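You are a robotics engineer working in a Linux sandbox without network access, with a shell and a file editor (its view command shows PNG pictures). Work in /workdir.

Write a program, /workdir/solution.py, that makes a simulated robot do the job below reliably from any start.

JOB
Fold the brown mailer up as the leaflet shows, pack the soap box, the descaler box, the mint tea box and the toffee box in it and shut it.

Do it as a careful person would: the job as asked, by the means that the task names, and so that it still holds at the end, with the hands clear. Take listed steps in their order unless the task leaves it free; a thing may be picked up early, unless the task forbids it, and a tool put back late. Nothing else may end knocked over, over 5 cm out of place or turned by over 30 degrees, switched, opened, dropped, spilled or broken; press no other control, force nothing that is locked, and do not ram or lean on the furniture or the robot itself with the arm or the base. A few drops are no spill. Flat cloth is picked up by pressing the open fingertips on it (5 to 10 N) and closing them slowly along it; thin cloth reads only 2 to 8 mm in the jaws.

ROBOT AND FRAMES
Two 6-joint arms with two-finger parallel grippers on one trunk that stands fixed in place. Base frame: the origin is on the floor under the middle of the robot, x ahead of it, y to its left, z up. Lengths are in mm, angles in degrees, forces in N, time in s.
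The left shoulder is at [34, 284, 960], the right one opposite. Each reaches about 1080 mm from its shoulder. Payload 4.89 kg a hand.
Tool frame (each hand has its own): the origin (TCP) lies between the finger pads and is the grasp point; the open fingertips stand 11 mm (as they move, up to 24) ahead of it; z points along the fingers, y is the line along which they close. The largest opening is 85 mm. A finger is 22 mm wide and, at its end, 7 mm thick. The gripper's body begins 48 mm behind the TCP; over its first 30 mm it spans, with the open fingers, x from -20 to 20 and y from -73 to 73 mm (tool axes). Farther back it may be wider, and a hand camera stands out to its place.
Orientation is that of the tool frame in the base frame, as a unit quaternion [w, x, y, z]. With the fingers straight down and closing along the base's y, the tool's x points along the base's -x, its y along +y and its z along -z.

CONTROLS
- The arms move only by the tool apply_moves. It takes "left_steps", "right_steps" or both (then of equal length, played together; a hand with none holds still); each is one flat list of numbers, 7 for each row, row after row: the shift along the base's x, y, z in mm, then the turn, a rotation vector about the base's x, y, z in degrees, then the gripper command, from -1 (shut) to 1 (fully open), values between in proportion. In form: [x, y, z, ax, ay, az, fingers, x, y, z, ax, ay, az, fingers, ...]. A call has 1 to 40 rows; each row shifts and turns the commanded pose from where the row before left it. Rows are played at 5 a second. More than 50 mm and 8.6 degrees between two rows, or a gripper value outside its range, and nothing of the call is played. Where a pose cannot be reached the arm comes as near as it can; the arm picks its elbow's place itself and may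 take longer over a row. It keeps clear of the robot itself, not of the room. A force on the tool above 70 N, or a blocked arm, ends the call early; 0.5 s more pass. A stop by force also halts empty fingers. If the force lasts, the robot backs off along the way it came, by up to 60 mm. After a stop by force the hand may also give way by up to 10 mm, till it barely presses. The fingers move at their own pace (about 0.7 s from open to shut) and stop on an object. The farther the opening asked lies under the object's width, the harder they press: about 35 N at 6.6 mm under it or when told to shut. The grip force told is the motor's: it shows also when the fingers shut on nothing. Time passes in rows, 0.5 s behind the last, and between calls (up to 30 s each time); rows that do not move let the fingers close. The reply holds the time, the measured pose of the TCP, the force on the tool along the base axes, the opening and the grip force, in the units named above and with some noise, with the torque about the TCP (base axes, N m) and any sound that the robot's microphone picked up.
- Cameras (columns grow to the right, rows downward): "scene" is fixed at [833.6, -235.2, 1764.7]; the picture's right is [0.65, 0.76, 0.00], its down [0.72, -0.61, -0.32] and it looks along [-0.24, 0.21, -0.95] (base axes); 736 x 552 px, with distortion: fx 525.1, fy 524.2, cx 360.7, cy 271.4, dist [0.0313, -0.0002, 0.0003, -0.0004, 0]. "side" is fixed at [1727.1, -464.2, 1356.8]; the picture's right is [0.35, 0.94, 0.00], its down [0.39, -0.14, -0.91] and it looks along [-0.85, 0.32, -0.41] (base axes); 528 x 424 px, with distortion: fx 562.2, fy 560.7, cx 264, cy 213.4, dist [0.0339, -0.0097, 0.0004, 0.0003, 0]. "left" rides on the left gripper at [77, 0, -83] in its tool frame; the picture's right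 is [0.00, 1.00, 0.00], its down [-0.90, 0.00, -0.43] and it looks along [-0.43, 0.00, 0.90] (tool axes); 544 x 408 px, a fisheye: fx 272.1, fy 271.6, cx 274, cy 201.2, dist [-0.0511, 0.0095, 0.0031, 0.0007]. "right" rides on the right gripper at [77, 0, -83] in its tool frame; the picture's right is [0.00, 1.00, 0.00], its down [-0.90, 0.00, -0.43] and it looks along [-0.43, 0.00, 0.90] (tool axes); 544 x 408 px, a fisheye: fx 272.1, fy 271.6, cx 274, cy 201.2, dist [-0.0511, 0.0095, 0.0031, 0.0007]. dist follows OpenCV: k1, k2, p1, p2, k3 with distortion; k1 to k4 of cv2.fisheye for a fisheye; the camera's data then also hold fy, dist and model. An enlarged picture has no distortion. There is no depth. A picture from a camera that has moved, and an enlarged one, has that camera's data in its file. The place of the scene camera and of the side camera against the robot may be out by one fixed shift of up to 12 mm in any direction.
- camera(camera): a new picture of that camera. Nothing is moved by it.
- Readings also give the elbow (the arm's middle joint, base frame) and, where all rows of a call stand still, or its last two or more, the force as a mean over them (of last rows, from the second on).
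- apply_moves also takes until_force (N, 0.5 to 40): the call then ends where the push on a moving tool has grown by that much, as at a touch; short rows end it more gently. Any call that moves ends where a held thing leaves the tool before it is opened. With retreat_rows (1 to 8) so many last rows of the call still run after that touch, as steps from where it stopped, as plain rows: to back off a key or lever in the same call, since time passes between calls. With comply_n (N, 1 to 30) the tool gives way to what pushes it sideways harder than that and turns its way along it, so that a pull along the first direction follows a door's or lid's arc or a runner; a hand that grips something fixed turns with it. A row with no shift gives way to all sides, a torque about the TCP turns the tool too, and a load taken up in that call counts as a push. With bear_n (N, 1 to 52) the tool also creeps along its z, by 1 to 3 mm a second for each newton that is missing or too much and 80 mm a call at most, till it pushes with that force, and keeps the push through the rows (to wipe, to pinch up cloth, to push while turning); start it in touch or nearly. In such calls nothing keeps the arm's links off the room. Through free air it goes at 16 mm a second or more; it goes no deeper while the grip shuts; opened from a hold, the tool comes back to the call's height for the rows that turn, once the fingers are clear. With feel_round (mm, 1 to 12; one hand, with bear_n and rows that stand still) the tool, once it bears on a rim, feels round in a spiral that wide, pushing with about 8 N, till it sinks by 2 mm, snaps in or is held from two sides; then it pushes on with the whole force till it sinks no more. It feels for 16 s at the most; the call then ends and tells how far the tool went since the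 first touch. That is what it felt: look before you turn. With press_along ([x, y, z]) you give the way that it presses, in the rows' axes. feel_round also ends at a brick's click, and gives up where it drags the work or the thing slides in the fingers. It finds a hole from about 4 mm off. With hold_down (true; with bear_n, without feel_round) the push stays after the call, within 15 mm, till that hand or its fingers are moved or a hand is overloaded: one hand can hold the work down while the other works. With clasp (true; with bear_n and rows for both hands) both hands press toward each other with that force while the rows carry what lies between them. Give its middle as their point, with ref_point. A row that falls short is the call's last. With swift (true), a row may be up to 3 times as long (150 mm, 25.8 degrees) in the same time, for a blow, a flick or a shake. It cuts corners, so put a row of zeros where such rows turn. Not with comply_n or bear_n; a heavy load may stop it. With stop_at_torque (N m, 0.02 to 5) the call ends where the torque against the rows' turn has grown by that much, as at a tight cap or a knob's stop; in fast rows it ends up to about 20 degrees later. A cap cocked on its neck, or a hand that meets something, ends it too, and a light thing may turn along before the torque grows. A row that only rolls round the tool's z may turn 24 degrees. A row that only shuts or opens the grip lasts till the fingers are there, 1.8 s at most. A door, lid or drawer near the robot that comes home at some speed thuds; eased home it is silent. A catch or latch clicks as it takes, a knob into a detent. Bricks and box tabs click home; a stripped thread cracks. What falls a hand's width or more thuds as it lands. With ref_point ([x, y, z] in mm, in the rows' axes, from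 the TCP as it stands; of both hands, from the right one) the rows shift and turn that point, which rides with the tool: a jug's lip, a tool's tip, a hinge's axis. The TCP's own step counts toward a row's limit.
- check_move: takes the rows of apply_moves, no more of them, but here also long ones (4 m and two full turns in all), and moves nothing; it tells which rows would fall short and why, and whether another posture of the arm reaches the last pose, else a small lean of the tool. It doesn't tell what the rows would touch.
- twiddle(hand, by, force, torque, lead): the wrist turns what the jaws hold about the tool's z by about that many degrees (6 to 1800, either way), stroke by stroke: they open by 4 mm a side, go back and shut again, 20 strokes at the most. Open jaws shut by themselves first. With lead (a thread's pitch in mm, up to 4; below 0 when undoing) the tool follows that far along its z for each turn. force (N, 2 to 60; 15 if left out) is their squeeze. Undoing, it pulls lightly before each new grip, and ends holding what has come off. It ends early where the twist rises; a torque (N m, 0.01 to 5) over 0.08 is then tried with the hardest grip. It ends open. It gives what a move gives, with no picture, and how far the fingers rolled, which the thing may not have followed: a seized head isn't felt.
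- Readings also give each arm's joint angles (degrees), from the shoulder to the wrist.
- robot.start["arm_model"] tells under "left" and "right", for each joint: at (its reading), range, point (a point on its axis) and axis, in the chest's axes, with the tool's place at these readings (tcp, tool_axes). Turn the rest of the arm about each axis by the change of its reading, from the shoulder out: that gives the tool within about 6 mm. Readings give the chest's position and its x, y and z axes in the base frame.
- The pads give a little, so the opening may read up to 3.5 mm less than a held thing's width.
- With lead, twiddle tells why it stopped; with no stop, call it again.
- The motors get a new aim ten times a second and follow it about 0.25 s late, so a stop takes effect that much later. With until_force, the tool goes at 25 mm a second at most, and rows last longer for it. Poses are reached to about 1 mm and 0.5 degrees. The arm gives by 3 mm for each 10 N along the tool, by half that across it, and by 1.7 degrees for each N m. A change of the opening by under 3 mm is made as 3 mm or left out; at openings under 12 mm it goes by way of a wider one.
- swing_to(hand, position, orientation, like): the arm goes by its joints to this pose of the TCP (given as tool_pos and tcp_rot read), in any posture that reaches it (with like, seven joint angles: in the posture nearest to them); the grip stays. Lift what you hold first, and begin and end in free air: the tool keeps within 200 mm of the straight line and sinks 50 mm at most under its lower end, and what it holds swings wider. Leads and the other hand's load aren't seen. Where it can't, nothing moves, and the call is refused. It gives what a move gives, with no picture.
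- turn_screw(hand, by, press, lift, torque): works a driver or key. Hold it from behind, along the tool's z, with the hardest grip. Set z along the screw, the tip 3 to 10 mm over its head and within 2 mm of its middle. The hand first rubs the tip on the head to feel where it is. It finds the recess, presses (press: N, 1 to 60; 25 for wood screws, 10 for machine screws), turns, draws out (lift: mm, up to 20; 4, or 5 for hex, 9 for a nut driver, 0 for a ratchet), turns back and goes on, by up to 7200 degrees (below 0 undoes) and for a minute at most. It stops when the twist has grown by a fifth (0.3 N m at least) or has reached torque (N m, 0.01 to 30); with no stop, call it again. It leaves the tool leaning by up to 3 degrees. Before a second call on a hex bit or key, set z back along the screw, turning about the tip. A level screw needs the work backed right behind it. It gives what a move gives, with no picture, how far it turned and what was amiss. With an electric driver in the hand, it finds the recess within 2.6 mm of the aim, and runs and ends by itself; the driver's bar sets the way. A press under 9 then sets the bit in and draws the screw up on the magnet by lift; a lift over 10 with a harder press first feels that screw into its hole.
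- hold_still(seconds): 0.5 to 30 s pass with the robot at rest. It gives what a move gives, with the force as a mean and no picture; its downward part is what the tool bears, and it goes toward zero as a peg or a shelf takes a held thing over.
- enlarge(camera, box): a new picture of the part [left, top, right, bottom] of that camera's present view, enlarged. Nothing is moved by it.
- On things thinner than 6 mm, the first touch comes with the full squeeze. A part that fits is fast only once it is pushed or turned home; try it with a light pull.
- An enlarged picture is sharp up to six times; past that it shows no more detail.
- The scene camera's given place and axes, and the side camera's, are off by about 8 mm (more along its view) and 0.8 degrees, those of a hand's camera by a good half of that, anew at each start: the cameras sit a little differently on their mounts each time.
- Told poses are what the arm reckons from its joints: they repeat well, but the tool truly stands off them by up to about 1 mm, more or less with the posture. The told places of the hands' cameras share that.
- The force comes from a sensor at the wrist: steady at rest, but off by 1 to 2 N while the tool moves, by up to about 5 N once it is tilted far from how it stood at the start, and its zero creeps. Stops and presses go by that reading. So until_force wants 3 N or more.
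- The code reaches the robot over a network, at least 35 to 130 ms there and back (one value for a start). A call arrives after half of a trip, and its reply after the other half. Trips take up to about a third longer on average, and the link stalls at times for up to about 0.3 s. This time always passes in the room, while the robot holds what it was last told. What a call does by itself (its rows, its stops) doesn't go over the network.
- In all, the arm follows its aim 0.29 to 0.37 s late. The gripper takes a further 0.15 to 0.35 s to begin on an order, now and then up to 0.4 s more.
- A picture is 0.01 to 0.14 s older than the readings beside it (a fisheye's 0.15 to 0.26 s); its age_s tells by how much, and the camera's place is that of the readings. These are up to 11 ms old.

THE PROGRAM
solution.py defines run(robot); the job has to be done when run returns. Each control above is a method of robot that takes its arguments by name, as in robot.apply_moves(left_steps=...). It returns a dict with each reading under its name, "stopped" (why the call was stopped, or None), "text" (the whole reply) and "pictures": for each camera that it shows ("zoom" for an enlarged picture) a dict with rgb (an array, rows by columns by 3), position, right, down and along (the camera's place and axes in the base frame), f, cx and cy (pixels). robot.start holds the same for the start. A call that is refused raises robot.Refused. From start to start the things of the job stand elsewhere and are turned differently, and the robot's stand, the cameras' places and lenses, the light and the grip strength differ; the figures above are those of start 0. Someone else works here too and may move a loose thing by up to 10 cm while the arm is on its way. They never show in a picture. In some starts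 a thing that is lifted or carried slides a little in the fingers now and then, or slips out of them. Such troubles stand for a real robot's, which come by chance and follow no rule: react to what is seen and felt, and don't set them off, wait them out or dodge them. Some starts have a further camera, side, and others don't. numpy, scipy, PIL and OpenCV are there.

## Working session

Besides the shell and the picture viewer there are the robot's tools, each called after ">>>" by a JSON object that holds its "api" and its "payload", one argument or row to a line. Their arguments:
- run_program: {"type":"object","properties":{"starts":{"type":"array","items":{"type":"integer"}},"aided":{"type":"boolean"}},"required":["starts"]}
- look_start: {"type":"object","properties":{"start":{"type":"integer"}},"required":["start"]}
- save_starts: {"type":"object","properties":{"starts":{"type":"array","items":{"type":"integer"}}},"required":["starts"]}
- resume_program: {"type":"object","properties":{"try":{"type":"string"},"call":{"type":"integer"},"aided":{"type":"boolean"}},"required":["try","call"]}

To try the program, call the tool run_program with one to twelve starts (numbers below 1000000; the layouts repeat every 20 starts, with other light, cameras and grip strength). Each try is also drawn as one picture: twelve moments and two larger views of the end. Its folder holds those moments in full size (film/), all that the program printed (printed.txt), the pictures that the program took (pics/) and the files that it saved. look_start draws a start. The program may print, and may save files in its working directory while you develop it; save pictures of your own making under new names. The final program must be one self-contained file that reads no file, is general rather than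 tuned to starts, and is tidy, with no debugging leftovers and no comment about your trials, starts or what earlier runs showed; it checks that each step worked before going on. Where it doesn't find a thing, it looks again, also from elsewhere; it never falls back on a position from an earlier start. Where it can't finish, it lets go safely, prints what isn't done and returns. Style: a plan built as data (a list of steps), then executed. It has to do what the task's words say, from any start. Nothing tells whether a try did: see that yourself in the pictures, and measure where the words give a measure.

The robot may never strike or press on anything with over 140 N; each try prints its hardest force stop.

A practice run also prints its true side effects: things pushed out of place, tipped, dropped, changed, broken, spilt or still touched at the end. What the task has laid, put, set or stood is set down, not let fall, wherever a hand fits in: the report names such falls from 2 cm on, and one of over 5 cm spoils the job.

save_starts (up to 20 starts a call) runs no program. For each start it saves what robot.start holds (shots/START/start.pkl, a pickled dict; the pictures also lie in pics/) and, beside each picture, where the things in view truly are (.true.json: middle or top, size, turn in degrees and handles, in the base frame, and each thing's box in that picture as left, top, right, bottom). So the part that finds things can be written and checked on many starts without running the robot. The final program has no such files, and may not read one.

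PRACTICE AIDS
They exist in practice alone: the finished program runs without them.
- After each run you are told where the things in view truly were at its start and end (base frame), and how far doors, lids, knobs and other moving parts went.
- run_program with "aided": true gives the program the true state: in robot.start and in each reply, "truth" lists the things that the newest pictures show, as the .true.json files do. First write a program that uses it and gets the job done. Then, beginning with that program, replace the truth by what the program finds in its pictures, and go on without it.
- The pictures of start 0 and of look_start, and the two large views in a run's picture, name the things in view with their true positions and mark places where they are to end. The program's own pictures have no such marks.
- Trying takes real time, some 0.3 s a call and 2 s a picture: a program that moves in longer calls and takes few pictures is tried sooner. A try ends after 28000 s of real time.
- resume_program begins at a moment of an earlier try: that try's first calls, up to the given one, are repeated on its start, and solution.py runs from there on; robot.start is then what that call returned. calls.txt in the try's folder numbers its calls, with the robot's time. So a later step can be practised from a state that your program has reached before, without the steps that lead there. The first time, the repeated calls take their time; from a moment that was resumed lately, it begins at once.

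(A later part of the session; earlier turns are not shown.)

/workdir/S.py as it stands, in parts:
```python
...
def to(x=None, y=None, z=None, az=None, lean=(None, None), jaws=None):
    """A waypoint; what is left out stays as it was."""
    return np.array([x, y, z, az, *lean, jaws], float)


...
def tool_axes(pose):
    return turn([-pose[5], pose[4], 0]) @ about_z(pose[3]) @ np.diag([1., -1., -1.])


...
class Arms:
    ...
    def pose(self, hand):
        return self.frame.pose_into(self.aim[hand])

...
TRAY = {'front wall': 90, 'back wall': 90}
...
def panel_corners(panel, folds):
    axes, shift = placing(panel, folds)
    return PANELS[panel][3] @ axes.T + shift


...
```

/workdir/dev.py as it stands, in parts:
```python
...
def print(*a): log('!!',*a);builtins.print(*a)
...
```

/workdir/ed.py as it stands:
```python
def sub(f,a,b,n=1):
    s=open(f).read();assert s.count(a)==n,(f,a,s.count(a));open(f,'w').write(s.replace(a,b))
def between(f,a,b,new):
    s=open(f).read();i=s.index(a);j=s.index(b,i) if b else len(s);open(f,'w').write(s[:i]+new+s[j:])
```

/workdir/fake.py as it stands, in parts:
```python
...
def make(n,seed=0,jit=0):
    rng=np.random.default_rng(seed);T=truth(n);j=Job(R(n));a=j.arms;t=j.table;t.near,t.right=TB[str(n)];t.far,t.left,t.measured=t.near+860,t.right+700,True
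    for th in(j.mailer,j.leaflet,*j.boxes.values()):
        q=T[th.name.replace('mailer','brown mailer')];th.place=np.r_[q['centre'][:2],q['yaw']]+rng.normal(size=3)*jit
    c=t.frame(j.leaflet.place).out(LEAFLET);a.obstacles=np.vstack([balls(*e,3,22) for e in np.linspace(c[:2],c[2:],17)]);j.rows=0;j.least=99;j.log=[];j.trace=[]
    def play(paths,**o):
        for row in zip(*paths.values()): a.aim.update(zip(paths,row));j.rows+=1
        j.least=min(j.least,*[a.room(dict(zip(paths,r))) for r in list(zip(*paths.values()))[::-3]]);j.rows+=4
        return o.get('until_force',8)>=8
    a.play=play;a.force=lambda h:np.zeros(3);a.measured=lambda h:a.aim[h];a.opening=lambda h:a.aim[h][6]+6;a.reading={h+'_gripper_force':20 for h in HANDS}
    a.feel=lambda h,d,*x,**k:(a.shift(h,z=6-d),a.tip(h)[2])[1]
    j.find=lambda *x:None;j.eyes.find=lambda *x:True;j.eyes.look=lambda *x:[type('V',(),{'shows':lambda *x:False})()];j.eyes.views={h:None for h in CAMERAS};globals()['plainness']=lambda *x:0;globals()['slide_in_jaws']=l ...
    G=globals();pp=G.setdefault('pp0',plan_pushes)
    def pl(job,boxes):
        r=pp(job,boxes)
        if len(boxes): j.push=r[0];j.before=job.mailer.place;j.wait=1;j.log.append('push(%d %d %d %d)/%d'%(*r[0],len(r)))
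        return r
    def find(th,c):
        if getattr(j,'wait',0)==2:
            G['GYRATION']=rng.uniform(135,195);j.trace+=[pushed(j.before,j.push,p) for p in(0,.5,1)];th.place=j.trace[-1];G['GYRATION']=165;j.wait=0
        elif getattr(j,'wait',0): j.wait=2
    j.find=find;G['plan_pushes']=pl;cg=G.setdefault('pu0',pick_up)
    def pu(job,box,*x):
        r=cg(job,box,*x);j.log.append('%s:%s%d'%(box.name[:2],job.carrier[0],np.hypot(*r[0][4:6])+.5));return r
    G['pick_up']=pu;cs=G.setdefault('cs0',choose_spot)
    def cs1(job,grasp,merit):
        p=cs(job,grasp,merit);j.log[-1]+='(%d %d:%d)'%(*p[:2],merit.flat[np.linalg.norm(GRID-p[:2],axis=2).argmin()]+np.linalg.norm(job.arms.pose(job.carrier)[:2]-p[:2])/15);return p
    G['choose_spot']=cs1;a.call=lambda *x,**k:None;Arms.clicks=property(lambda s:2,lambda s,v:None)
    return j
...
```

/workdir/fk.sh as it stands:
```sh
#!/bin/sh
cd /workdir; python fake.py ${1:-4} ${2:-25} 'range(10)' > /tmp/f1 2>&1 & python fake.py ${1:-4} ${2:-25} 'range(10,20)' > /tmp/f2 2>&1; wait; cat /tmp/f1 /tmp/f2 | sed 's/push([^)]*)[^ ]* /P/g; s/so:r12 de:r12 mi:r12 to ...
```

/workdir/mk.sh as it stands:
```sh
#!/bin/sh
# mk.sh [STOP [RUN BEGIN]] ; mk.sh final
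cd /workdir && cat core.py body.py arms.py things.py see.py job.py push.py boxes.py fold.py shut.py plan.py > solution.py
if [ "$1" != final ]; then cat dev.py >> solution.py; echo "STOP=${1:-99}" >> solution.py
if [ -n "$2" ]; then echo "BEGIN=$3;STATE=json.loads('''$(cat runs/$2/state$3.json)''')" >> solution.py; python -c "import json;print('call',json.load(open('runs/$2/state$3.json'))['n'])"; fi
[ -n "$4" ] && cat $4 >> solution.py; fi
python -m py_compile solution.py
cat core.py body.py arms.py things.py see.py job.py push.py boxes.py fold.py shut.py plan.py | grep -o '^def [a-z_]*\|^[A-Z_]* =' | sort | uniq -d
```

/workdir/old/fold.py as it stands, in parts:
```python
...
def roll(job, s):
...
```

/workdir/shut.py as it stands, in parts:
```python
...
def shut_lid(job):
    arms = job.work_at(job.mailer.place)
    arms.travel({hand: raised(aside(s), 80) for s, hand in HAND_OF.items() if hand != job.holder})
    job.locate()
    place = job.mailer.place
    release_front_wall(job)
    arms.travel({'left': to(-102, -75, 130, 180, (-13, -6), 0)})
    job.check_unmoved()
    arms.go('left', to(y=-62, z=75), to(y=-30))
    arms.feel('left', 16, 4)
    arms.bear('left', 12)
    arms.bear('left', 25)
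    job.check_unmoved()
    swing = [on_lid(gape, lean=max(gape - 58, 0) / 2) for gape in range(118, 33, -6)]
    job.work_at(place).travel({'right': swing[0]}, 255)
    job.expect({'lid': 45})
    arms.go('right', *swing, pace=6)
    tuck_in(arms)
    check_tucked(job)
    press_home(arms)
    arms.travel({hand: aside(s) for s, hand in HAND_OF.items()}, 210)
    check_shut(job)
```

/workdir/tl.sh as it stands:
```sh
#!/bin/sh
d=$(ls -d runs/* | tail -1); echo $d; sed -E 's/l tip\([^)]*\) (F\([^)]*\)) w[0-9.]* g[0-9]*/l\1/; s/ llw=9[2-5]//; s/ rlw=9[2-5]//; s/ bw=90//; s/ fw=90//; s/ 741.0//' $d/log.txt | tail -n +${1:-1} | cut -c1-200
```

```bash
cd /workdir && grep -n "53\|block" sim.py | head -8 | cut -c1-260; cat > cl.py <<'E'
for fn in 'core body things'.split(): exec(open(fn+'.py').read())
def cloud(lid,tuck):
    P=[]
    for p in('tuck flap','lid','left lid wing'):
        c=panel_corners(p,{**TRAY,'lid':lid,'tuck flap':tuck,'left lid wing':94});P+=[np.linspace(a,b,12) for a,b in zip(c,np.roll(c,1,0))]
    return np.vstack(P)
def gap(pose,P):
    q=(P-pose[:3])@tool_axes(pose);q[:,2]*=-1
    box=lambda lo,hi:(lambda d:np.linalg.norm(np.maximum(d,0),axis=1)+np.minimum(d.max(1),0))(np.maximum(lo-q,q-hi))
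    r=np.hypot(q[:,0],q[:,1])-38;h=128-q[:,2]
    return min(box(np.array([-53,-25,108]),np.array([0,25,144])).min(),box(np.array([-19,-61,60]),np.array([19,61,108])).min(),np.hypot(np.maximum(r,0),np.maximum(h,0)).min())
for y,az,lean in((-30,180,(-13,-6)),(-30,180,(-18,-6)),(-30,180,(-16,-14)),(-30,180,(-18,-14)),(-30,180,(-16,-20)),(-30,150,(-16,-12)),(-36,180,(-17,-16))):
    o=[]
    for tuck in(55,64):
        g=[(gap(to(-101,y,62,az,lean,0),cloud(l,tuck)),l) for l in range(0,60)];o.append('%.1f@%d'%min(g));
    print(y,az,lean,o,[l for a,l in g if a<0])
E
python cl.py
```

```text
19:    PAN[n+' inner wall']=(n+' wall top',(s*166,0),(0,-s),m([(166,-55.7),(223.8,-53),(223.8,53),(166,55.7)]),111)
40:        G+=f'<geom name="{h}_body" type="cylinder" fromto="{f(0,0,-104,0,0,-304)}" size=".039" {e}/>'+box(-53,-31,-16,16,-120,-84,h+'_block',e)+box(66,98,-14,14,-116,-84,h+'_cam',e)+box(36,70,-5,5,-126,-104,h+'_stalk',e)+box(-15,15,-40,40,-104,-75,h+'_palm'
150:        G={h:[m.geom(h+k).id for k in('_arm0','_arm1','_arm2','_arm3','_arm4','_body','_cam','_block','+coupler','-coupler')] for h in H}
169:                for k in('_cam','_block','_palm','+coupler','-coupler','+link','-link'): put(h[0].upper()+k[1:4]+'~'+ab(n),.02+tobox(P,d.geom(h+k).xpos,d.geom(h+k).xmat.reshape(3,3),m.geom(h+k).size))
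-30 180 (-13, -6) ['-3.4@20', '-1.7@16'] [15, 16, 17]
-30 180 (-18, -6) ['3.7@20', '5.7@17'] []
-30 180 (-16, -14) ['5.8@23', '9.5@20'] []
-30 180 (-18, -14) ['9.4@23', '12.6@20'] []
-30 180 (-16, -20) ['11.2@26', '11.6@51'] []
-30 150 (-16, -12) ['-8.9@36', '-8.9@36'] [2, 3, 4, 5, 6, 7, 8, 9, 10, 11, 12, 13, 14, 15, 16, 17, 18, 19, 20, 21, 22, 23, 24, 25, 26, 27, 28, 29, 30, 31, 32, 33, 34, 35, 36, 37, 38, 39, 40, 41, 42, 43, 44, 45, 46, 47, 48, 49, 50]
-36 180 (-17, -16) ['11.9@25', '12.6@51'] []
```

```bash
cd /workdir; python - <<'E'
from ed import *
sub('shut.py',"to(-102, -75, 130, 180, (-13, -6), 0)})","to(-102, -75, 130, 180, (-18, -16), 0)})     # leaning clear of the tuck flap's sweep")
sub('fake.py',"a.opening=lambda h:a.aim[h][6]+6;","a.opening=lambda h:a.aim[h][6]+6*(sys._getframe(1).f_code.co_name!='check_tucked');")
E
./fk.sh 2>&1 | sed 's/^\([0-9]*\) .*\[8:/\1 [8:/' | cut -c1-150 | tr '\n' ';'; ./mk.sh 24 058_start130 23 x_o.py
```

```text
0 [8:-10];1 [8:-10];2 [8:-10];3 [8:-10];4 [8:-10];5 [8:-10];6 [8:-10];7 [8:-10];8 [8:-10];9 [8:-10];10 [8:-10];11 [8:-10];12 [8:-10];13 [8:-10];14 [8:-10];15 [8:-10];16 [8:-10];17 [8:-10];18 [8:-10];19 [8:-10];call 496
```

>>> {"api": "resume_program", "payload": {
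  "try": "058_start130",
  "call": 496,
  "aided": true
}}

```text
start 130: the program ran to its end; ended at 962 s after 68 calls; force stops 0; side effects: none; picture: runs/062_start130/film.png
truly, at the start (base frame, mm): brown mailer middle [690.0, -101.0, 741.0], turned -8.0 degrees; soap box middle [282.0, -30.0, 749.0], turned 150.0 degrees; brown mailer inside top [691.0, -97.0, 743.0], turned -8.0 degrees; descaler box middle [472.0, 104.0, 748.0], turned -76.0 degrees; mint tea box middle [867.0, 147.0, 749.0], turned -116.0 degrees; toffee box middle [1005.0, 90.0, 748.0], turned 75.0 degrees; leaflet middle [571.0, 332.0, 873.0], turned 1.0 degrees; brown mailer left front ear middle [558.0, -172.0, 741.0], turned to -0.0 degrees (shut 90.0, open 0.0); brown mailer front wall middle [678.0, -190.0, 741.0], turned to 0.0 degrees (shut 90.0, open 0.0); brown mailer left outer wall middle [562.0, -83.0, 741.0], turned to -0.0 degrees (shut 90.0, open 0.0); brown mailer left wall top middle [529.0, -78.0, 741.0], turned to 0.0 degrees (shut 90.0, open 0.0); brown mailer left inner wall middle [496.0, -74.0, 741.0], turned to 0.0 degrees (shut 90.0, open 0.0); brown mailer right front ear middle [798.0, -205.0, 741.0], turned to -0.0 degrees (shut 90.0, open 0.0); brown mailer left back ear middle [583.0, 3.0, 741.0], turned to 0.0 degrees (shut 90.0, open 0.0); brown mailer tuck flap middle [727.0, 158.0, 741.0], turned to -0.0 degrees (shut 90.0, open 0.0); brown mailer left lid wing middle [607.0, 91.0, 741.0], turned to 0.0 degrees (shut 90.0, open 0.0)
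truly, at the end (base frame, mm): brown mailer middle [597.0, -135.0, 741.0], turned -90.0 degrees; soap box middle [625.0, -92.0, 752.0], turned -91.0 degrees; descaler box middle [623.0, -174.0, 751.0], turned 90.0 degrees; mint tea box middle [577.0, -93.0, 752.0], turned 89.0 degrees; brown mailer right back ear middle [629.0, -230.0, 770.0], turned to 89.5 degrees (shut 90.0, open 0.0); brown mailer left wall top middle [597.0, -40.0, 802.0], turned to 91.0 degrees (shut 90.0, open 0.0); brown mailer right wall top middle [597.0, -230.0, 803.0], turned to 89.1 degrees (shut 90.0, open 0.0); brown mailer left outer wall middle [597.0, -36.0, 772.0], turned to 89.6 degrees (shut 90.0, open 0.0); brown mailer right outer wall middle [597.0, -233.0, 772.0], turned to 89.5 degrees (shut 90.0, open 0.0); brown mailer right inner wall middle [597.0, -226.0, 773.0], turned to 90.2 degrees (shut 90.0, open 0.0); brown mailer right lid wing middle [597.0, -221.0, 779.0], turned to 93.4 degrees (shut 90.0, open 0.0); brown mailer left inner wall middle [597.0, -44.0, 772.0], turned to 88.4 degrees (shut 90.0, open 0.0); brown mailer left lid wing middle [597.0, -50.0, 779.0], turned to 95.4 degrees (shut 90.0, open 0.0); brown mailer back wall middle [656.0, -135.0, 772.0], turned to 91.0 degrees (shut 90.0, open 0.0); brown mailer lid middle [598.0, -135.0, 802.0], turned to 89.9 degrees (shut 90.0, open 0.0); brown mailer tuck flap middle [541.0, -135.0, 774.0], turned to 89.7 degrees (shut 90.0, open 0.0)
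truly, parts that move: brown mailer left front ear turns from 90 (shut) to 0 (open) degrees: -0 at the start, -0 to -0 on the way, -0 at the end; brown mailer front wall turns from 90 (shut) to 0 (open) degrees: 0 at the start, 0 to 89.9 on the way, 89.3 at the end; brown mailer left outer wall turns from 90 (shut) to 0 (open) degrees: -0 at the start, -0 to 90.4 on the way, 89.6 at the end; brown mailer left wall top turns from 90 (shut) to 0 (open) degrees: 0 at the start, 0 to 91 on the way, 91 at the end; brown mailer left inner wall turns from 90 (shut) to 0 (open) degrees: 0 at the start, 0 to 88.4 on the way, 88.4 at the end; brown mailer right front ear turns from 90 (shut) to 0 (open) degrees: -0 at the start, -0 to 89.5 on the way, 89.5 at the end; brown mailer left back ear turns from 90 (shut) to 0 (open) degrees: 0 at the start, 0 to 0 on the way, 0 at the end; brown mailer tuck flap turns from 90 (shut) to 0 (open) degrees: -0 at the start, -0 to 113.8 on the way, 89.7 at the end
The mailer is folded, packed and shut.
```

```bash
cd /workdir; ./tl.sh 8 | head -18;  ./tl.sh | tail -3
```

```text
runs/062_start130
   #514 mailer slr 360/382 (597 -135 -90) err(0.1 -0.3 -0.3)
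   T#515  lF(-0 0 -0) r tip(210.1 -30.9 210.1) F(1 1 -0) w0.0 g20 lid=-14 tf=64 llw=96 M(597.0 -135.0 -90.0 0.0)
   T#517  lF(-0 1 1) r tip(210.1 -30.8 210.1) F(1 1 0) w0.0 g20 lid=-14 tf=64 llw=96 M(597.0 -135.0 -90.0 0.0)
   #518 feel l 63.0 open 0.0
   T#519  lF(-1 -1 13) r tip(210.0 -31.1 210.3) F(1 1 0) w0.0 g21 lid=-14 tf=64 llw=96 M(597.0 -135.0 -90.0 0.0)
   T#521  lF(-1 -2 24) r tip(210.1 -31.3 210.4) F(1 1 0) w0.0 g20 lid=-14 tf=64 llw=96 M(597.0 -135.0 -90.0 0.0)
   #526 mailer slr 283/326 (597 -136 -90) err(0.2 -0.5 -0.2)
   #526 mailer slr 283/325 (597 -136 -90) err(0.2 -0.5 -0.2)
   T#527  lF(-1 -2 25) r tip(14.5 64.5 162.2) F(0 3 -2) w85.3 g0 lid=-14 tf=64 llw=96 M(597.0 -135.0 -90.0 0.0)
   T#529  lF(-1 -1 24) r tip(15.5 -66.8 122.0) F(1 2 2) w85.3 g1 lid=53 tf=64 llw=96 M(597.0 -135.0 -90.0 0.0)
   T#531  lF(-2 -1 24) r tip(15.6 -25.1 102.2) F(0 0 1) w86.4 g1 lid=52 tf=69 llw=96 bw=91 M(597.0 -135.0 -90.0 0.0)
   #533 STOP stopped in row 8 (right hand): the held thing left the tool; the commanded pose is now the measured one
   T#533  lF(-1 -1 24) r tip(14.6 -13.3 103.1) F(0 -1 2) w58.9 g2 lid=55 tf=112 llw=96 bw=91 M(597.0 -135.0 -90.0 0.0)
   T#535  lF(-1 -1 24) r tip(14.8 -13.1 94.0) F(-0 -3 3) w58.9 g3 lid=55 tf=114 llw=96 M(597.0 -135.0 -90.0 0.0)
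   T#537  lF(-1 -0 24) r tip(14.9 -18.6 73.2) F(0 -1 3) w59.1 g3 lid=70 tf=114 llw=96 M(597.0 -135.0 -90.0 0.0)
   T#539  lF(-1 -1 24) r tip(15.0 -31.2 66.8) F(-1 4 4) w85.3 g0 lid=72 tf=102 llw=96 fw=89 M(597.0 -135.0 -90.0 0.0)
   T#541  lF(-1 -0 24) r tip(15.2 -34.6 65.9) F(0 1 3) w85.3 g0 lid=86 tf=94 llw=96 fw=89 M(597.0 -135.0 -90.0 0.0)
   #564 mailer sr 372/376 (597 -135 -90) err(0.4 -0.2 -0.3) lid=90/90
!! The mailer is folded, packed and shut.
END #564 t962
```

```bash
cd /workdir && cat mk.sh && wc -l core.py body.py arms.py things.py see.py job.py push.py boxes.py fold.py shut.py plan.py && awk 'length>125 {print FILENAME": "FNR": "length}' core.py body.py arms.py things.py see.py job.py push.py boxes.py fold.py shut.py plan.py
```

```text
#!/bin/sh
# mk.sh [STOP [RUN BEGIN]] ; mk.sh final
cd /workdir && cat core.py body.py arms.py things.py see.py job.py push.py boxes.py fold.py shut.py plan.py > solution.py
if [ "$1" != final ]; then cat dev.py >> solution.py; echo "STOP=${1:-99}" >> solution.py
if [ -n "$2" ]; then echo "BEGIN=$3;STATE=json.loads('''$(cat runs/$2/state$3.json)''')" >> solution.py; python -c "import json;print('call',json.load(open('runs/$2/state$3.json'))['n'])"; fi
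[ -n "$4" ] && cat $4 >> solution.py; fi
python -m py_compile solution.py
cat core.py body.py arms.py things.py see.py job.py push.py boxes.py fold.py shut.py plan.py | grep -o '^def [a-z_]*\|^[A-Z_]* =' | sort | uniq -d
  105 core.py
   57 body.py
  136 arms.py
  137 things.py
  268 see.py
  128 job.py
  113 push.py
  208 boxes.py
  223 fold.py
  108 shut.py
   81 plan.py
 1564 total
job.py: 55: 128
boxes.py: 158: 129
boxes.py: 169: 128
boxes.py: 180: 140
```

```bash
cd /workdir && cat core.py job.py plan.py shut.py
```

```text
import re
from itertools import product

import numpy as np
import cv2
from scipy.spatial.transform import Rotation

HANDS = ('left', 'right')


def sin(a):
    return np.sin(np.radians(a))


def cos(a):
    return np.cos(np.radians(a))


def unit(v):
    v = np.asarray(v, float)
    return v / np.linalg.norm(v)


def wrap(a, span=360):
    return (a + span / 2) % span - span / 2


def turn(vector):
    """Rotation matrix of a rotation vector in degrees."""
    return cv2.Rodrigues(np.radians(np.asarray(vector, float)))[0]


def about_z(a):
    return np.array([[cos(a), -sin(a), 0], [sin(a), cos(a), 0], [0, 0, 1]])


class Failed(Exception):
    """A step did not do what it should."""


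class Frame:
    """A level frame: its origin in the base frame and its turn about z."""

    def __init__(self, origin=(0, 0, 0), yaw=0):
        self.origin, self.yaw = np.array(origin, float), float(yaw)
        self.axes = about_z(yaw)

    def out(self, points):
        return np.asarray(points, float) @ self.axes.T + self.origin

    def into(self, points):
        return (np.asarray(points, float) - self.origin) @ self.axes

    def pose_out(self, p):
        return np.r_[self.out(p[:3]), p[3] + self.yaw, self.axes[:2, :2] @ p[4:6], p[6]]

    def pose_into(self, p):
        return np.r_[self.into(p[:3]), p[3] - self.yaw, p[4:6] @ self.axes[:2, :2], p[6]]


# A hand's pose is seven numbers: the point midway between the fingertips' ends, the azimuth of the
# hand camera, the lean of the hand away from upright (a level vector, in degrees) and the opening.

def to(x=None, y=None, z=None, az=None, lean=(None, None), jaws=None):
    """A waypoint; what is left out stays as it was."""
    return np.array([x, y, z, az, *lean, jaws], float)


def finger_reach(opening):
    """How far the fingertips stand ahead of the TCP."""
    return np.sqrt(57.5 ** 2 - (opening / 2 - 5.6) ** 2) - 33.1


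def tool_axes(pose):
    return turn([-pose[5], pose[4], 0]) @ about_z(pose[3]) @ np.diag([1., -1., -1.])


def tcp_of(pose):
    return pose[:3] - tool_axes(pose)[:, 2] * finger_reach(pose[6])


def pose_of(tip, axes, like):
    """The pose with these tool axes that has the opening of `like` and the azimuth nearest to its."""
    level = np.hypot(*axes[:2, 2]) + 1e-12
    lean = -axes[:2, 2] / level * np.degrees(np.arctan2(level, -axes[2, 2]))
    camera = turn([lean[1], -lean[0], 0]) @ axes[:, 0]
    return np.r_[tip, like[3] + wrap(np.degrees(np.arctan2(camera[1], camera[0])) - like[3]), lean, like[6]]


def swung(pose, pivot, vector):
    return pose_of(pivot + turn(vector) @ (pose[:3] - pivot), turn(vector) @ tool_axes(pose), pose)


def backed(pose, distance, jaws=None):
    """The pose drawn back along its fingers."""
    return np.r_[pose[:3] - distance * tool_axes(pose)[:, 2], pose[3:6], pose[6] if jaws is None else jaws]


def raised(pose, height):
    return pose + (0, 0, height, 0, 0, 0, 0)


def row_between(a, b):
    swing = Rotation.from_matrix(tool_axes(b) @ tool_axes(a).T).as_rotvec(degrees=True)
    return np.round([*(tcp_of(b) - tcp_of(a)), *swing, b[6] / 42.5 - 1], 4).tolist()


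# ---------------------------------------------------------------- the state of the job

HAND_OF = {-1: 'left', 1: 'right'}
STATION_X = 596     # the mailer is folded this far ahead, its lid away from the robot, its right side off the table
OVERHUNG, SUPPORTED = 45, 115   # how far its middle lies within the table's edge
OVER_TRAY = to(0, 0, 130, 270, (0, -8), 85)


class Job:
    def __init__(self, robot):
        self.arms, self.table = Arms(robot), Table()
        self.eyes = Eyes(self.arms, self.table)
        self.mailer, self.leaflet = new_mailer(), new_leaflet()
        self.boxes = {name: Box(name) for name in BOXES}
        self.holder = None      # the hand that pinches the front wall
        self.carrier = None     # the hand that holds a box
        self.errand = None      # the box that a hand is after, and the pose that it aims at
        self.source = None      # the pose in which it took the box
        self.folds = {}         # the angles at which the creases should rest
        self.locked = set()     # panels that can no longer swing
        self.inset = OVERHUNG

    def station(self):
        return np.array([STATION_X, self.table.right + self.inset, -90])

    def work_at(self, place=(0, 0, 0)):
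        """From here on the hands' waypoints are given in the frame of this place on the table."""
        self.arms.frame = self.table.frame(place)
        return self.arms

    def go_home(self, *hands):
        arms = self.work_at()
        away = [hand for hand in hands or HANDS if np.abs(arms.aim[hand] - HOME[hand]).max() > 5]
        if away:
            arms.travel({hand: arms.frame.pose_into(HOME[hand]) for hand in away})

    def spreads(self, thing):
        if thing.name in BOXES:
            return {**LOOSE, 'z': 4} if self.locked else LOOSE
        if not self.table.measured:     # the scene camera's height is not yet known
            return {**LOOSE, ('scene', 2): 12}
        return {**LOOSE, **{key: 8 for key in self.folds if key not in self.locked}}

    def find(self, thing, cameras):
        if not self.eyes.find(thing, self.eyes.look(cameras, thing), self.spreads(thing), trust=0.2 * (thing.name in BOXES)):
            raise Failed('the %s is not to be seen as expected' % thing.name)

    def expect(self, folds):
        self.folds.update(folds)
        self.mailer.state.update(self.folds)

    def locate(self, cameras=CAMERAS):
        """Finds the mailer and makes its frame the working one. A hand that pinches the front wall knows best where that is."""
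        self.expect({})
        self.find(self.mailer, cameras)
        arms = self.work_at(self.mailer.place)
        offset = arms.tip(self.holder)[1] + 59 if self.holder else 0
        if abs(offset) > 12:
            raise Failed('the front wall has slipped from the jaws')
        self.mailer.place = *arms.frame.out([0, offset, 0])[:2], wrap(arms.frame.yaw)
        return self.work_at(self.mailer.place)

    def check_unmoved(self, cameras=CAMERAS):
        place = self.mailer.place
        self.locate(cameras)
        if np.abs(self.mailer.place - place).max() > 8:
            raise Failed('the mailer has moved')

    def seek(self, thing):
        """Looks for a thing all over the table, first from above and then with the right hand's camera."""
        self.go_home()
        self.expect({})
        posts = [to(x, self.table.right + y, 320, 180, (0, 0), 85) for y in (100, 280) for x in (400, 620, 840)]
        if self.locked and thing.name in BOXES:
            posts.insert(0, Frame([*self.mailer.place[:2], 0], self.mailer.place[2]).pose_out(OVER_TRAY))
        posts = [post for post in posts if self.arms.free('right', post)]
        views = self.eyes.look(['scene'])
        while not self.eyes.find(thing, views, self.spreads(thing), 0.55):
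            if not posts:
                raise Failed('the %s is nowhere to be seen' % thing.name)
            self.arms.travel({'right': posts.pop(0)})
            views = self.eyes.look(['right'])


def find_table(job):
    job.seek(job.mailer)
    job.eyes.measure_table(job.mailer)


def touch_table(job):
    job.go_home()
    job.eyes.look(['scene'])
    spots = GRID[(distance_from(job.eyes.bare_table() < 1) > 45) & (job.table.inside(GRID) > 50)]
    poses = (to(*spot, 25, 180, (0, 0), 0) for spot in spots[np.linalg.norm(spots - job.station()[:2], axis=1).argsort()])
    pose = next((pose for pose in poses if job.arms.free('right', raised(pose, 100), raised(pose, -25))), None)
    if pose is None:
        raise Failed('no bare spot on the table')
    job.arms.travel({'right': pose})
    job.table.level += job.arms.feel('right', 50, pace=2)
    job.work_at().go('right', to(z=100))


def calibrate(job):
    """Finds how the three cameras sit on their mounts, from views of the flat mailer."""
    arms, views = job.work_at(), []
    x, y, _ = job.table.frame(job.mailer.place).out([*BALANCE, 0])
    for pose in (to(x + 30, y - 40, 230, 180), to(x, y - 20, 200, 265), to(x - 110, y - 30, 170, 330)):
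        arms.go('right', to(lean=(0, 0), jaws=85), pose)
        views += job.eyes.look(['right'], job.mailer)
    job.go_home('right')
    views += job.eyes.look(['scene'], job.mailer)
    arms.travel({'left': to(x - 60, y, 260, 180, (0, 0), 85)})
    views += job.eyes.look(['left'], job.mailer)
    job.go_home('left')
    play = {(camera, axis): (8 if axis < 3 else 0.8) / (1 if camera == 'scene' else 2) for camera, axis in job.eyes.mounts}
    if not job.eyes.find(job.mailer, views, {**LOOSE, **play}, 0.88):
        raise Failed('the views of the mailer do not agree')


def survey(job):
    find_table(job)
    for thing in (job.leaflet, *job.boxes.values()):
        if not job.eyes.find(thing, [job.eyes.overview], share=0.4 if thing is job.leaflet else 0.6):
            job.seek(thing)
    corners = job.table.frame(job.leaflet.place).out(LEAFLET)
    job.arms.obstacles = np.vstack([balls(*ends, 3, 22) for ends in np.linspace(corners[:2], corners[2:], 17)])


# ---------------------------------------------------------------- the plan

PLAN = [
    ('find the mailer and the table', find_table),
    ("feel the table's height", touch_table),
    ('calibrate the cameras', calibrate),
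    ('find the leaflet and the boxes', survey),
    *[('put the %s ready' % name, park, name) for name in BOXES],
    ('fold the front wall up', fold_front_wall),
    ('fold the back wall up', fold_back_wall),
    ('fold the left ears in', fold_ears, -1),
    ('fold the right ears in', fold_ears, 1),
    ('fold the right outer wall up', fold_outer_wall, 1, 0),
    ('fold the left outer wall up', fold_outer_wall, -1, 25),
    ('roll the left inner wall over and lock it', roll_inner_wall, -1),
    ('roll the right inner wall over and lock it', roll_inner_wall, 1),
    *[('pack the %s' % name, pack, name) for name in BOXES],
    ("bend the lid's right wing", bend_wing, 1),
    ("bend the lid's left wing", bend_wing, -1),
    ('bend the tuck flap', bend_tuck_flap),
    ('shut the lid', shut_lid),
    ('draw the hands back', Job.go_home),
]
ATTEMPTS = 4


def let_go(job):
    """Puts back what is carried, frees both hands and draws them back."""
    def take_back(hand):
        if laden(job, hand) and np.linalg.norm(arms.pose(hand)[:2] - job.source[:2]) > 10:
            arms.travel({hand: raised(job.source, LOW)}, 100 if job.locked else 0)

    def set_free(hand):
        if laden(job, hand):
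            arms.shift(hand, z=-arms.pose(hand)[2], pace=5, until_force=5)
        if arms.opening(hand) > 1:
            arms.jaws(hand, min(arms.opening(hand) + 16, 85))
        if arms.aim[hand][2] < HOME[hand][2] - 50:
            arms.go(hand, backed(arms.pose(hand), 50), pace=15)

    def draw_back(hand):
        try:
            job.go_home(hand)
        except Failed:
            arms.go(hand, to(*arms.frame.into(HUB)))
            job.go_home(hand)

    arms = job.work_at()
    for hand, action in product(sorted(HANDS, key=lambda hand: hand == job.holder), (take_back, set_free, draw_back)):
        try:
            action(hand)
        except (Failed, arms.robot.Refused) as trouble:
            print('The %s hand could not be drawn back: %s' % (hand, trouble))
    if job.errand:
        box, pose = job.errand
        box.misses.append(pose)
    job.holder = job.carrier = job.errand = None


def attempt(job, title, action, *arguments):
    try:
        for thing in (job.mailer, *job.boxes.values()):
            if thing.lost:
                job.seek(thing)
        action(job, *arguments)
        return True
    except (Failed, job.arms.robot.Refused) as trouble:
        print('Trying to %s: %s' % (title, trouble))
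        let_go(job)
        return False


def run(robot):
    job = Job(robot)
    for number, step in enumerate(PLAN):
        if not any(attempt(job, *step) for _ in range(ATTEMPTS)):
            print('Not done: ' + '; '.join(title for title, *_ in PLAN[number:]))
            return
    print('The mailer is folded, packed and shut.')


# ---------------------------------------------------------------- shutting

def bend_wing(job, s):
    def push(a, gap=0):
        lean, roll = np.interp(a, (90, 160), (14, 27)), np.interp(a, (0, 90, 160), (130, 80, 24))
        return behind(wing, {**TRAY, 'lid': 8 * cos(a) * (a > 5), wing: a}, s * 123, 162,
                      270 + s * roll, (s * lean * sin(a), lean * cos(a)), gap)
    arms, hand, wing = hold_front_wall(job, -s), HAND_OF[s], SIDE[s] + ' lid wing'
    first = push(0, 12)
    arms.go(hand, to(190 * s, 20, 130, first[3], (0, 8), 0), to(y=first[1] + 15), first)
    arms.go(hand, *map(push, range(15, 151, 15)), push(162), pace=15, rest=35)
    arms.go(hand, *map(push, range(140, 69, -10)), pace=15)
    arms.go(hand, to(170 * s), aside(s))
    check_folds(job, {wing: 94})


def bend_tuck_flap(job):
    """The flap is bent less than the other panels: its spring against the front wall keeps the lid shut."""
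    def grip(a, lid, jaws=0, out=8):
        axes, shift = placing('tuck flap', {**TRAY, 'lid': lid, 'tuck flap': a})
        return to(*shift + axes @ [35, 234.7 + out, 0], 360, (0, -a - lid), jaws)
    arms = hold_front_wall(job, -1)
    arms.go('right', to(z=260), grip(0, 0, 40, 80), grip(0, 0, 40), grip(0, 0), rest=3)
    if not 1 < arms.opening('right') < 8:
        raise Failed('the tuck flap is not in the jaws')
    arms.go('right', *[grip(*angles) for angles in np.linspace((0, 0), (118, -40), 15)], rest=25)
    arms.go('right', *[grip(*angles) for angles in np.linspace((118, -40), (64, -14), 7)], grip(64, -14, 24), rest=3)
    arms.go('right', grip(64, -14, 24, 80), to(z=260, lean=(0, 0)), raised(aside(1), 100))
    job.expect({'lid': -14})
    check_folds(job, {'tuck flap': 65})


def on_lid(gape, span=102, jaws=85, lean=0):
    """The hinder finger lies on the lid this far from its crease, the lid being open by the angle `gape`."""
    y, z = 59 - span * cos(gape) + HALF * sin(gape), 62.5 + span * sin(gape) + HALF * cos(gape)
    return to(15, y - jaws / 2 * cos(lean), z + jaws / 2 * sin(lean), 360, (0, lean), jaws)


def tuck_in(arms):
    """The hinder finger holds the lid while the other bends the tuck flap under, and both lead its edge in behind the
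    front wall. Where it lands on the wall, it is bent farther."""
    arms.go('right', on_lid(34, 80, 85, 11), on_lid(34, 52, 85, 11), pace=8)
    for jaws in (58, 54, 50):
        way = [on_lid(gape, 52, jaws, gape + jaws - 89) for gape in range(34, 17, -4)]
        arms.go('right', way[0], pace=2, rest=2)
        before = arms.force('right')[2]
        arms.go('right', *way, pace=3)
        if arms.force('right')[2] < before + 6:
            arms.go('right', on_lid(14, 52, 85, -3), pace=1.5, rest=2)
            arms.go('right', on_lid(8, 52), on_lid(2, 52), pace=2, rest=15)
            return
        arms.go('right', *way[::-1], pace=5)
    raise Failed('the tuck flap does not go in')


def check_tucked(job):
    """Lets the lid go; no card may then rise between the fingers or jut out beyond the front wall."""
    job.arms.go('right', to(z=85), to(y=-42, z=135), to(jaws=0), pace=10, rest=4)
    view, = job.eyes.look(['right'], job.mailer)
    strip = job.arms.frame.out(np.linspace((30, -72, 62), (65, -72, 62), 20))
    if job.arms.opening('right') > 1 or view.shows(BROWN, strip):
        raise Failed('the tuck flap has come out')


def press_home(arms):
    """Pushes the lid down level with the walls. The fingers must not rub along it, or they drag the mailer."""
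    for _ in range(4):
        if not arms.shift('right', z=62.5 - arms.tip('right')[2], pace=4, until_force=24):
            raise Failed('something keeps the lid from shutting')
    arms.call('hold_still', seconds=7)
    arms.go('right', to(z=85), pace=3)


def check_shut(job):
    """Looks at the lid from above and from the side."""
    job.arms.go('right', to(150, 130, 130, 313, (30, 28)), to(z=70))
    job.expect({'lid': 90, 'tuck flap': 90, 'left lid wing': 92, 'right lid wing': 92})
    if not job.eyes.find(job.mailer, job.eyes.look(['scene', 'right'], job.mailer), job.spreads(job.mailer), 0.8):
        job.expect({'lid': 50, 'tuck flap': 66})
    job.expect({panel: job.mailer.state[panel] for panel in ('lid', 'tuck flap')})
    if job.folds['lid'] < 87.5 or job.folds['tuck flap'] < 78:
        raise Failed('the lid has sprung open')


def shut_lid(job):
    arms = job.work_at(job.mailer.place)
    arms.travel({hand: raised(aside(s), 80) for s, hand in HAND_OF.items() if hand != job.holder})
    job.locate()
    place = job.mailer.place
    release_front_wall(job)
    arms.travel({'left': to(-102, -75, 130, 180, (-18, -16), 0)})     # leaning clear of the tuck flap's sweep
    job.check_unmoved()
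    arms.go('left', to(y=-62, z=75), to(y=-30))
    arms.feel('left', 16, 4)
    arms.bear('left', 12)
    arms.bear('left', 25)
    job.check_unmoved()
    swing = [on_lid(gape, lean=max(gape - 58, 0) / 2) for gape in range(118, 33, -6)]
    job.work_at(place).travel({'right': swing[0]}, 255)
    job.expect({'lid': 45})
    arms.go('right', *swing, pace=6)
    tuck_in(arms)
    check_tucked(job)
    press_home(arms)
    arms.travel({hand: aside(s) for s, hand in HAND_OF.items()}, 210)
    check_shut(job)
```

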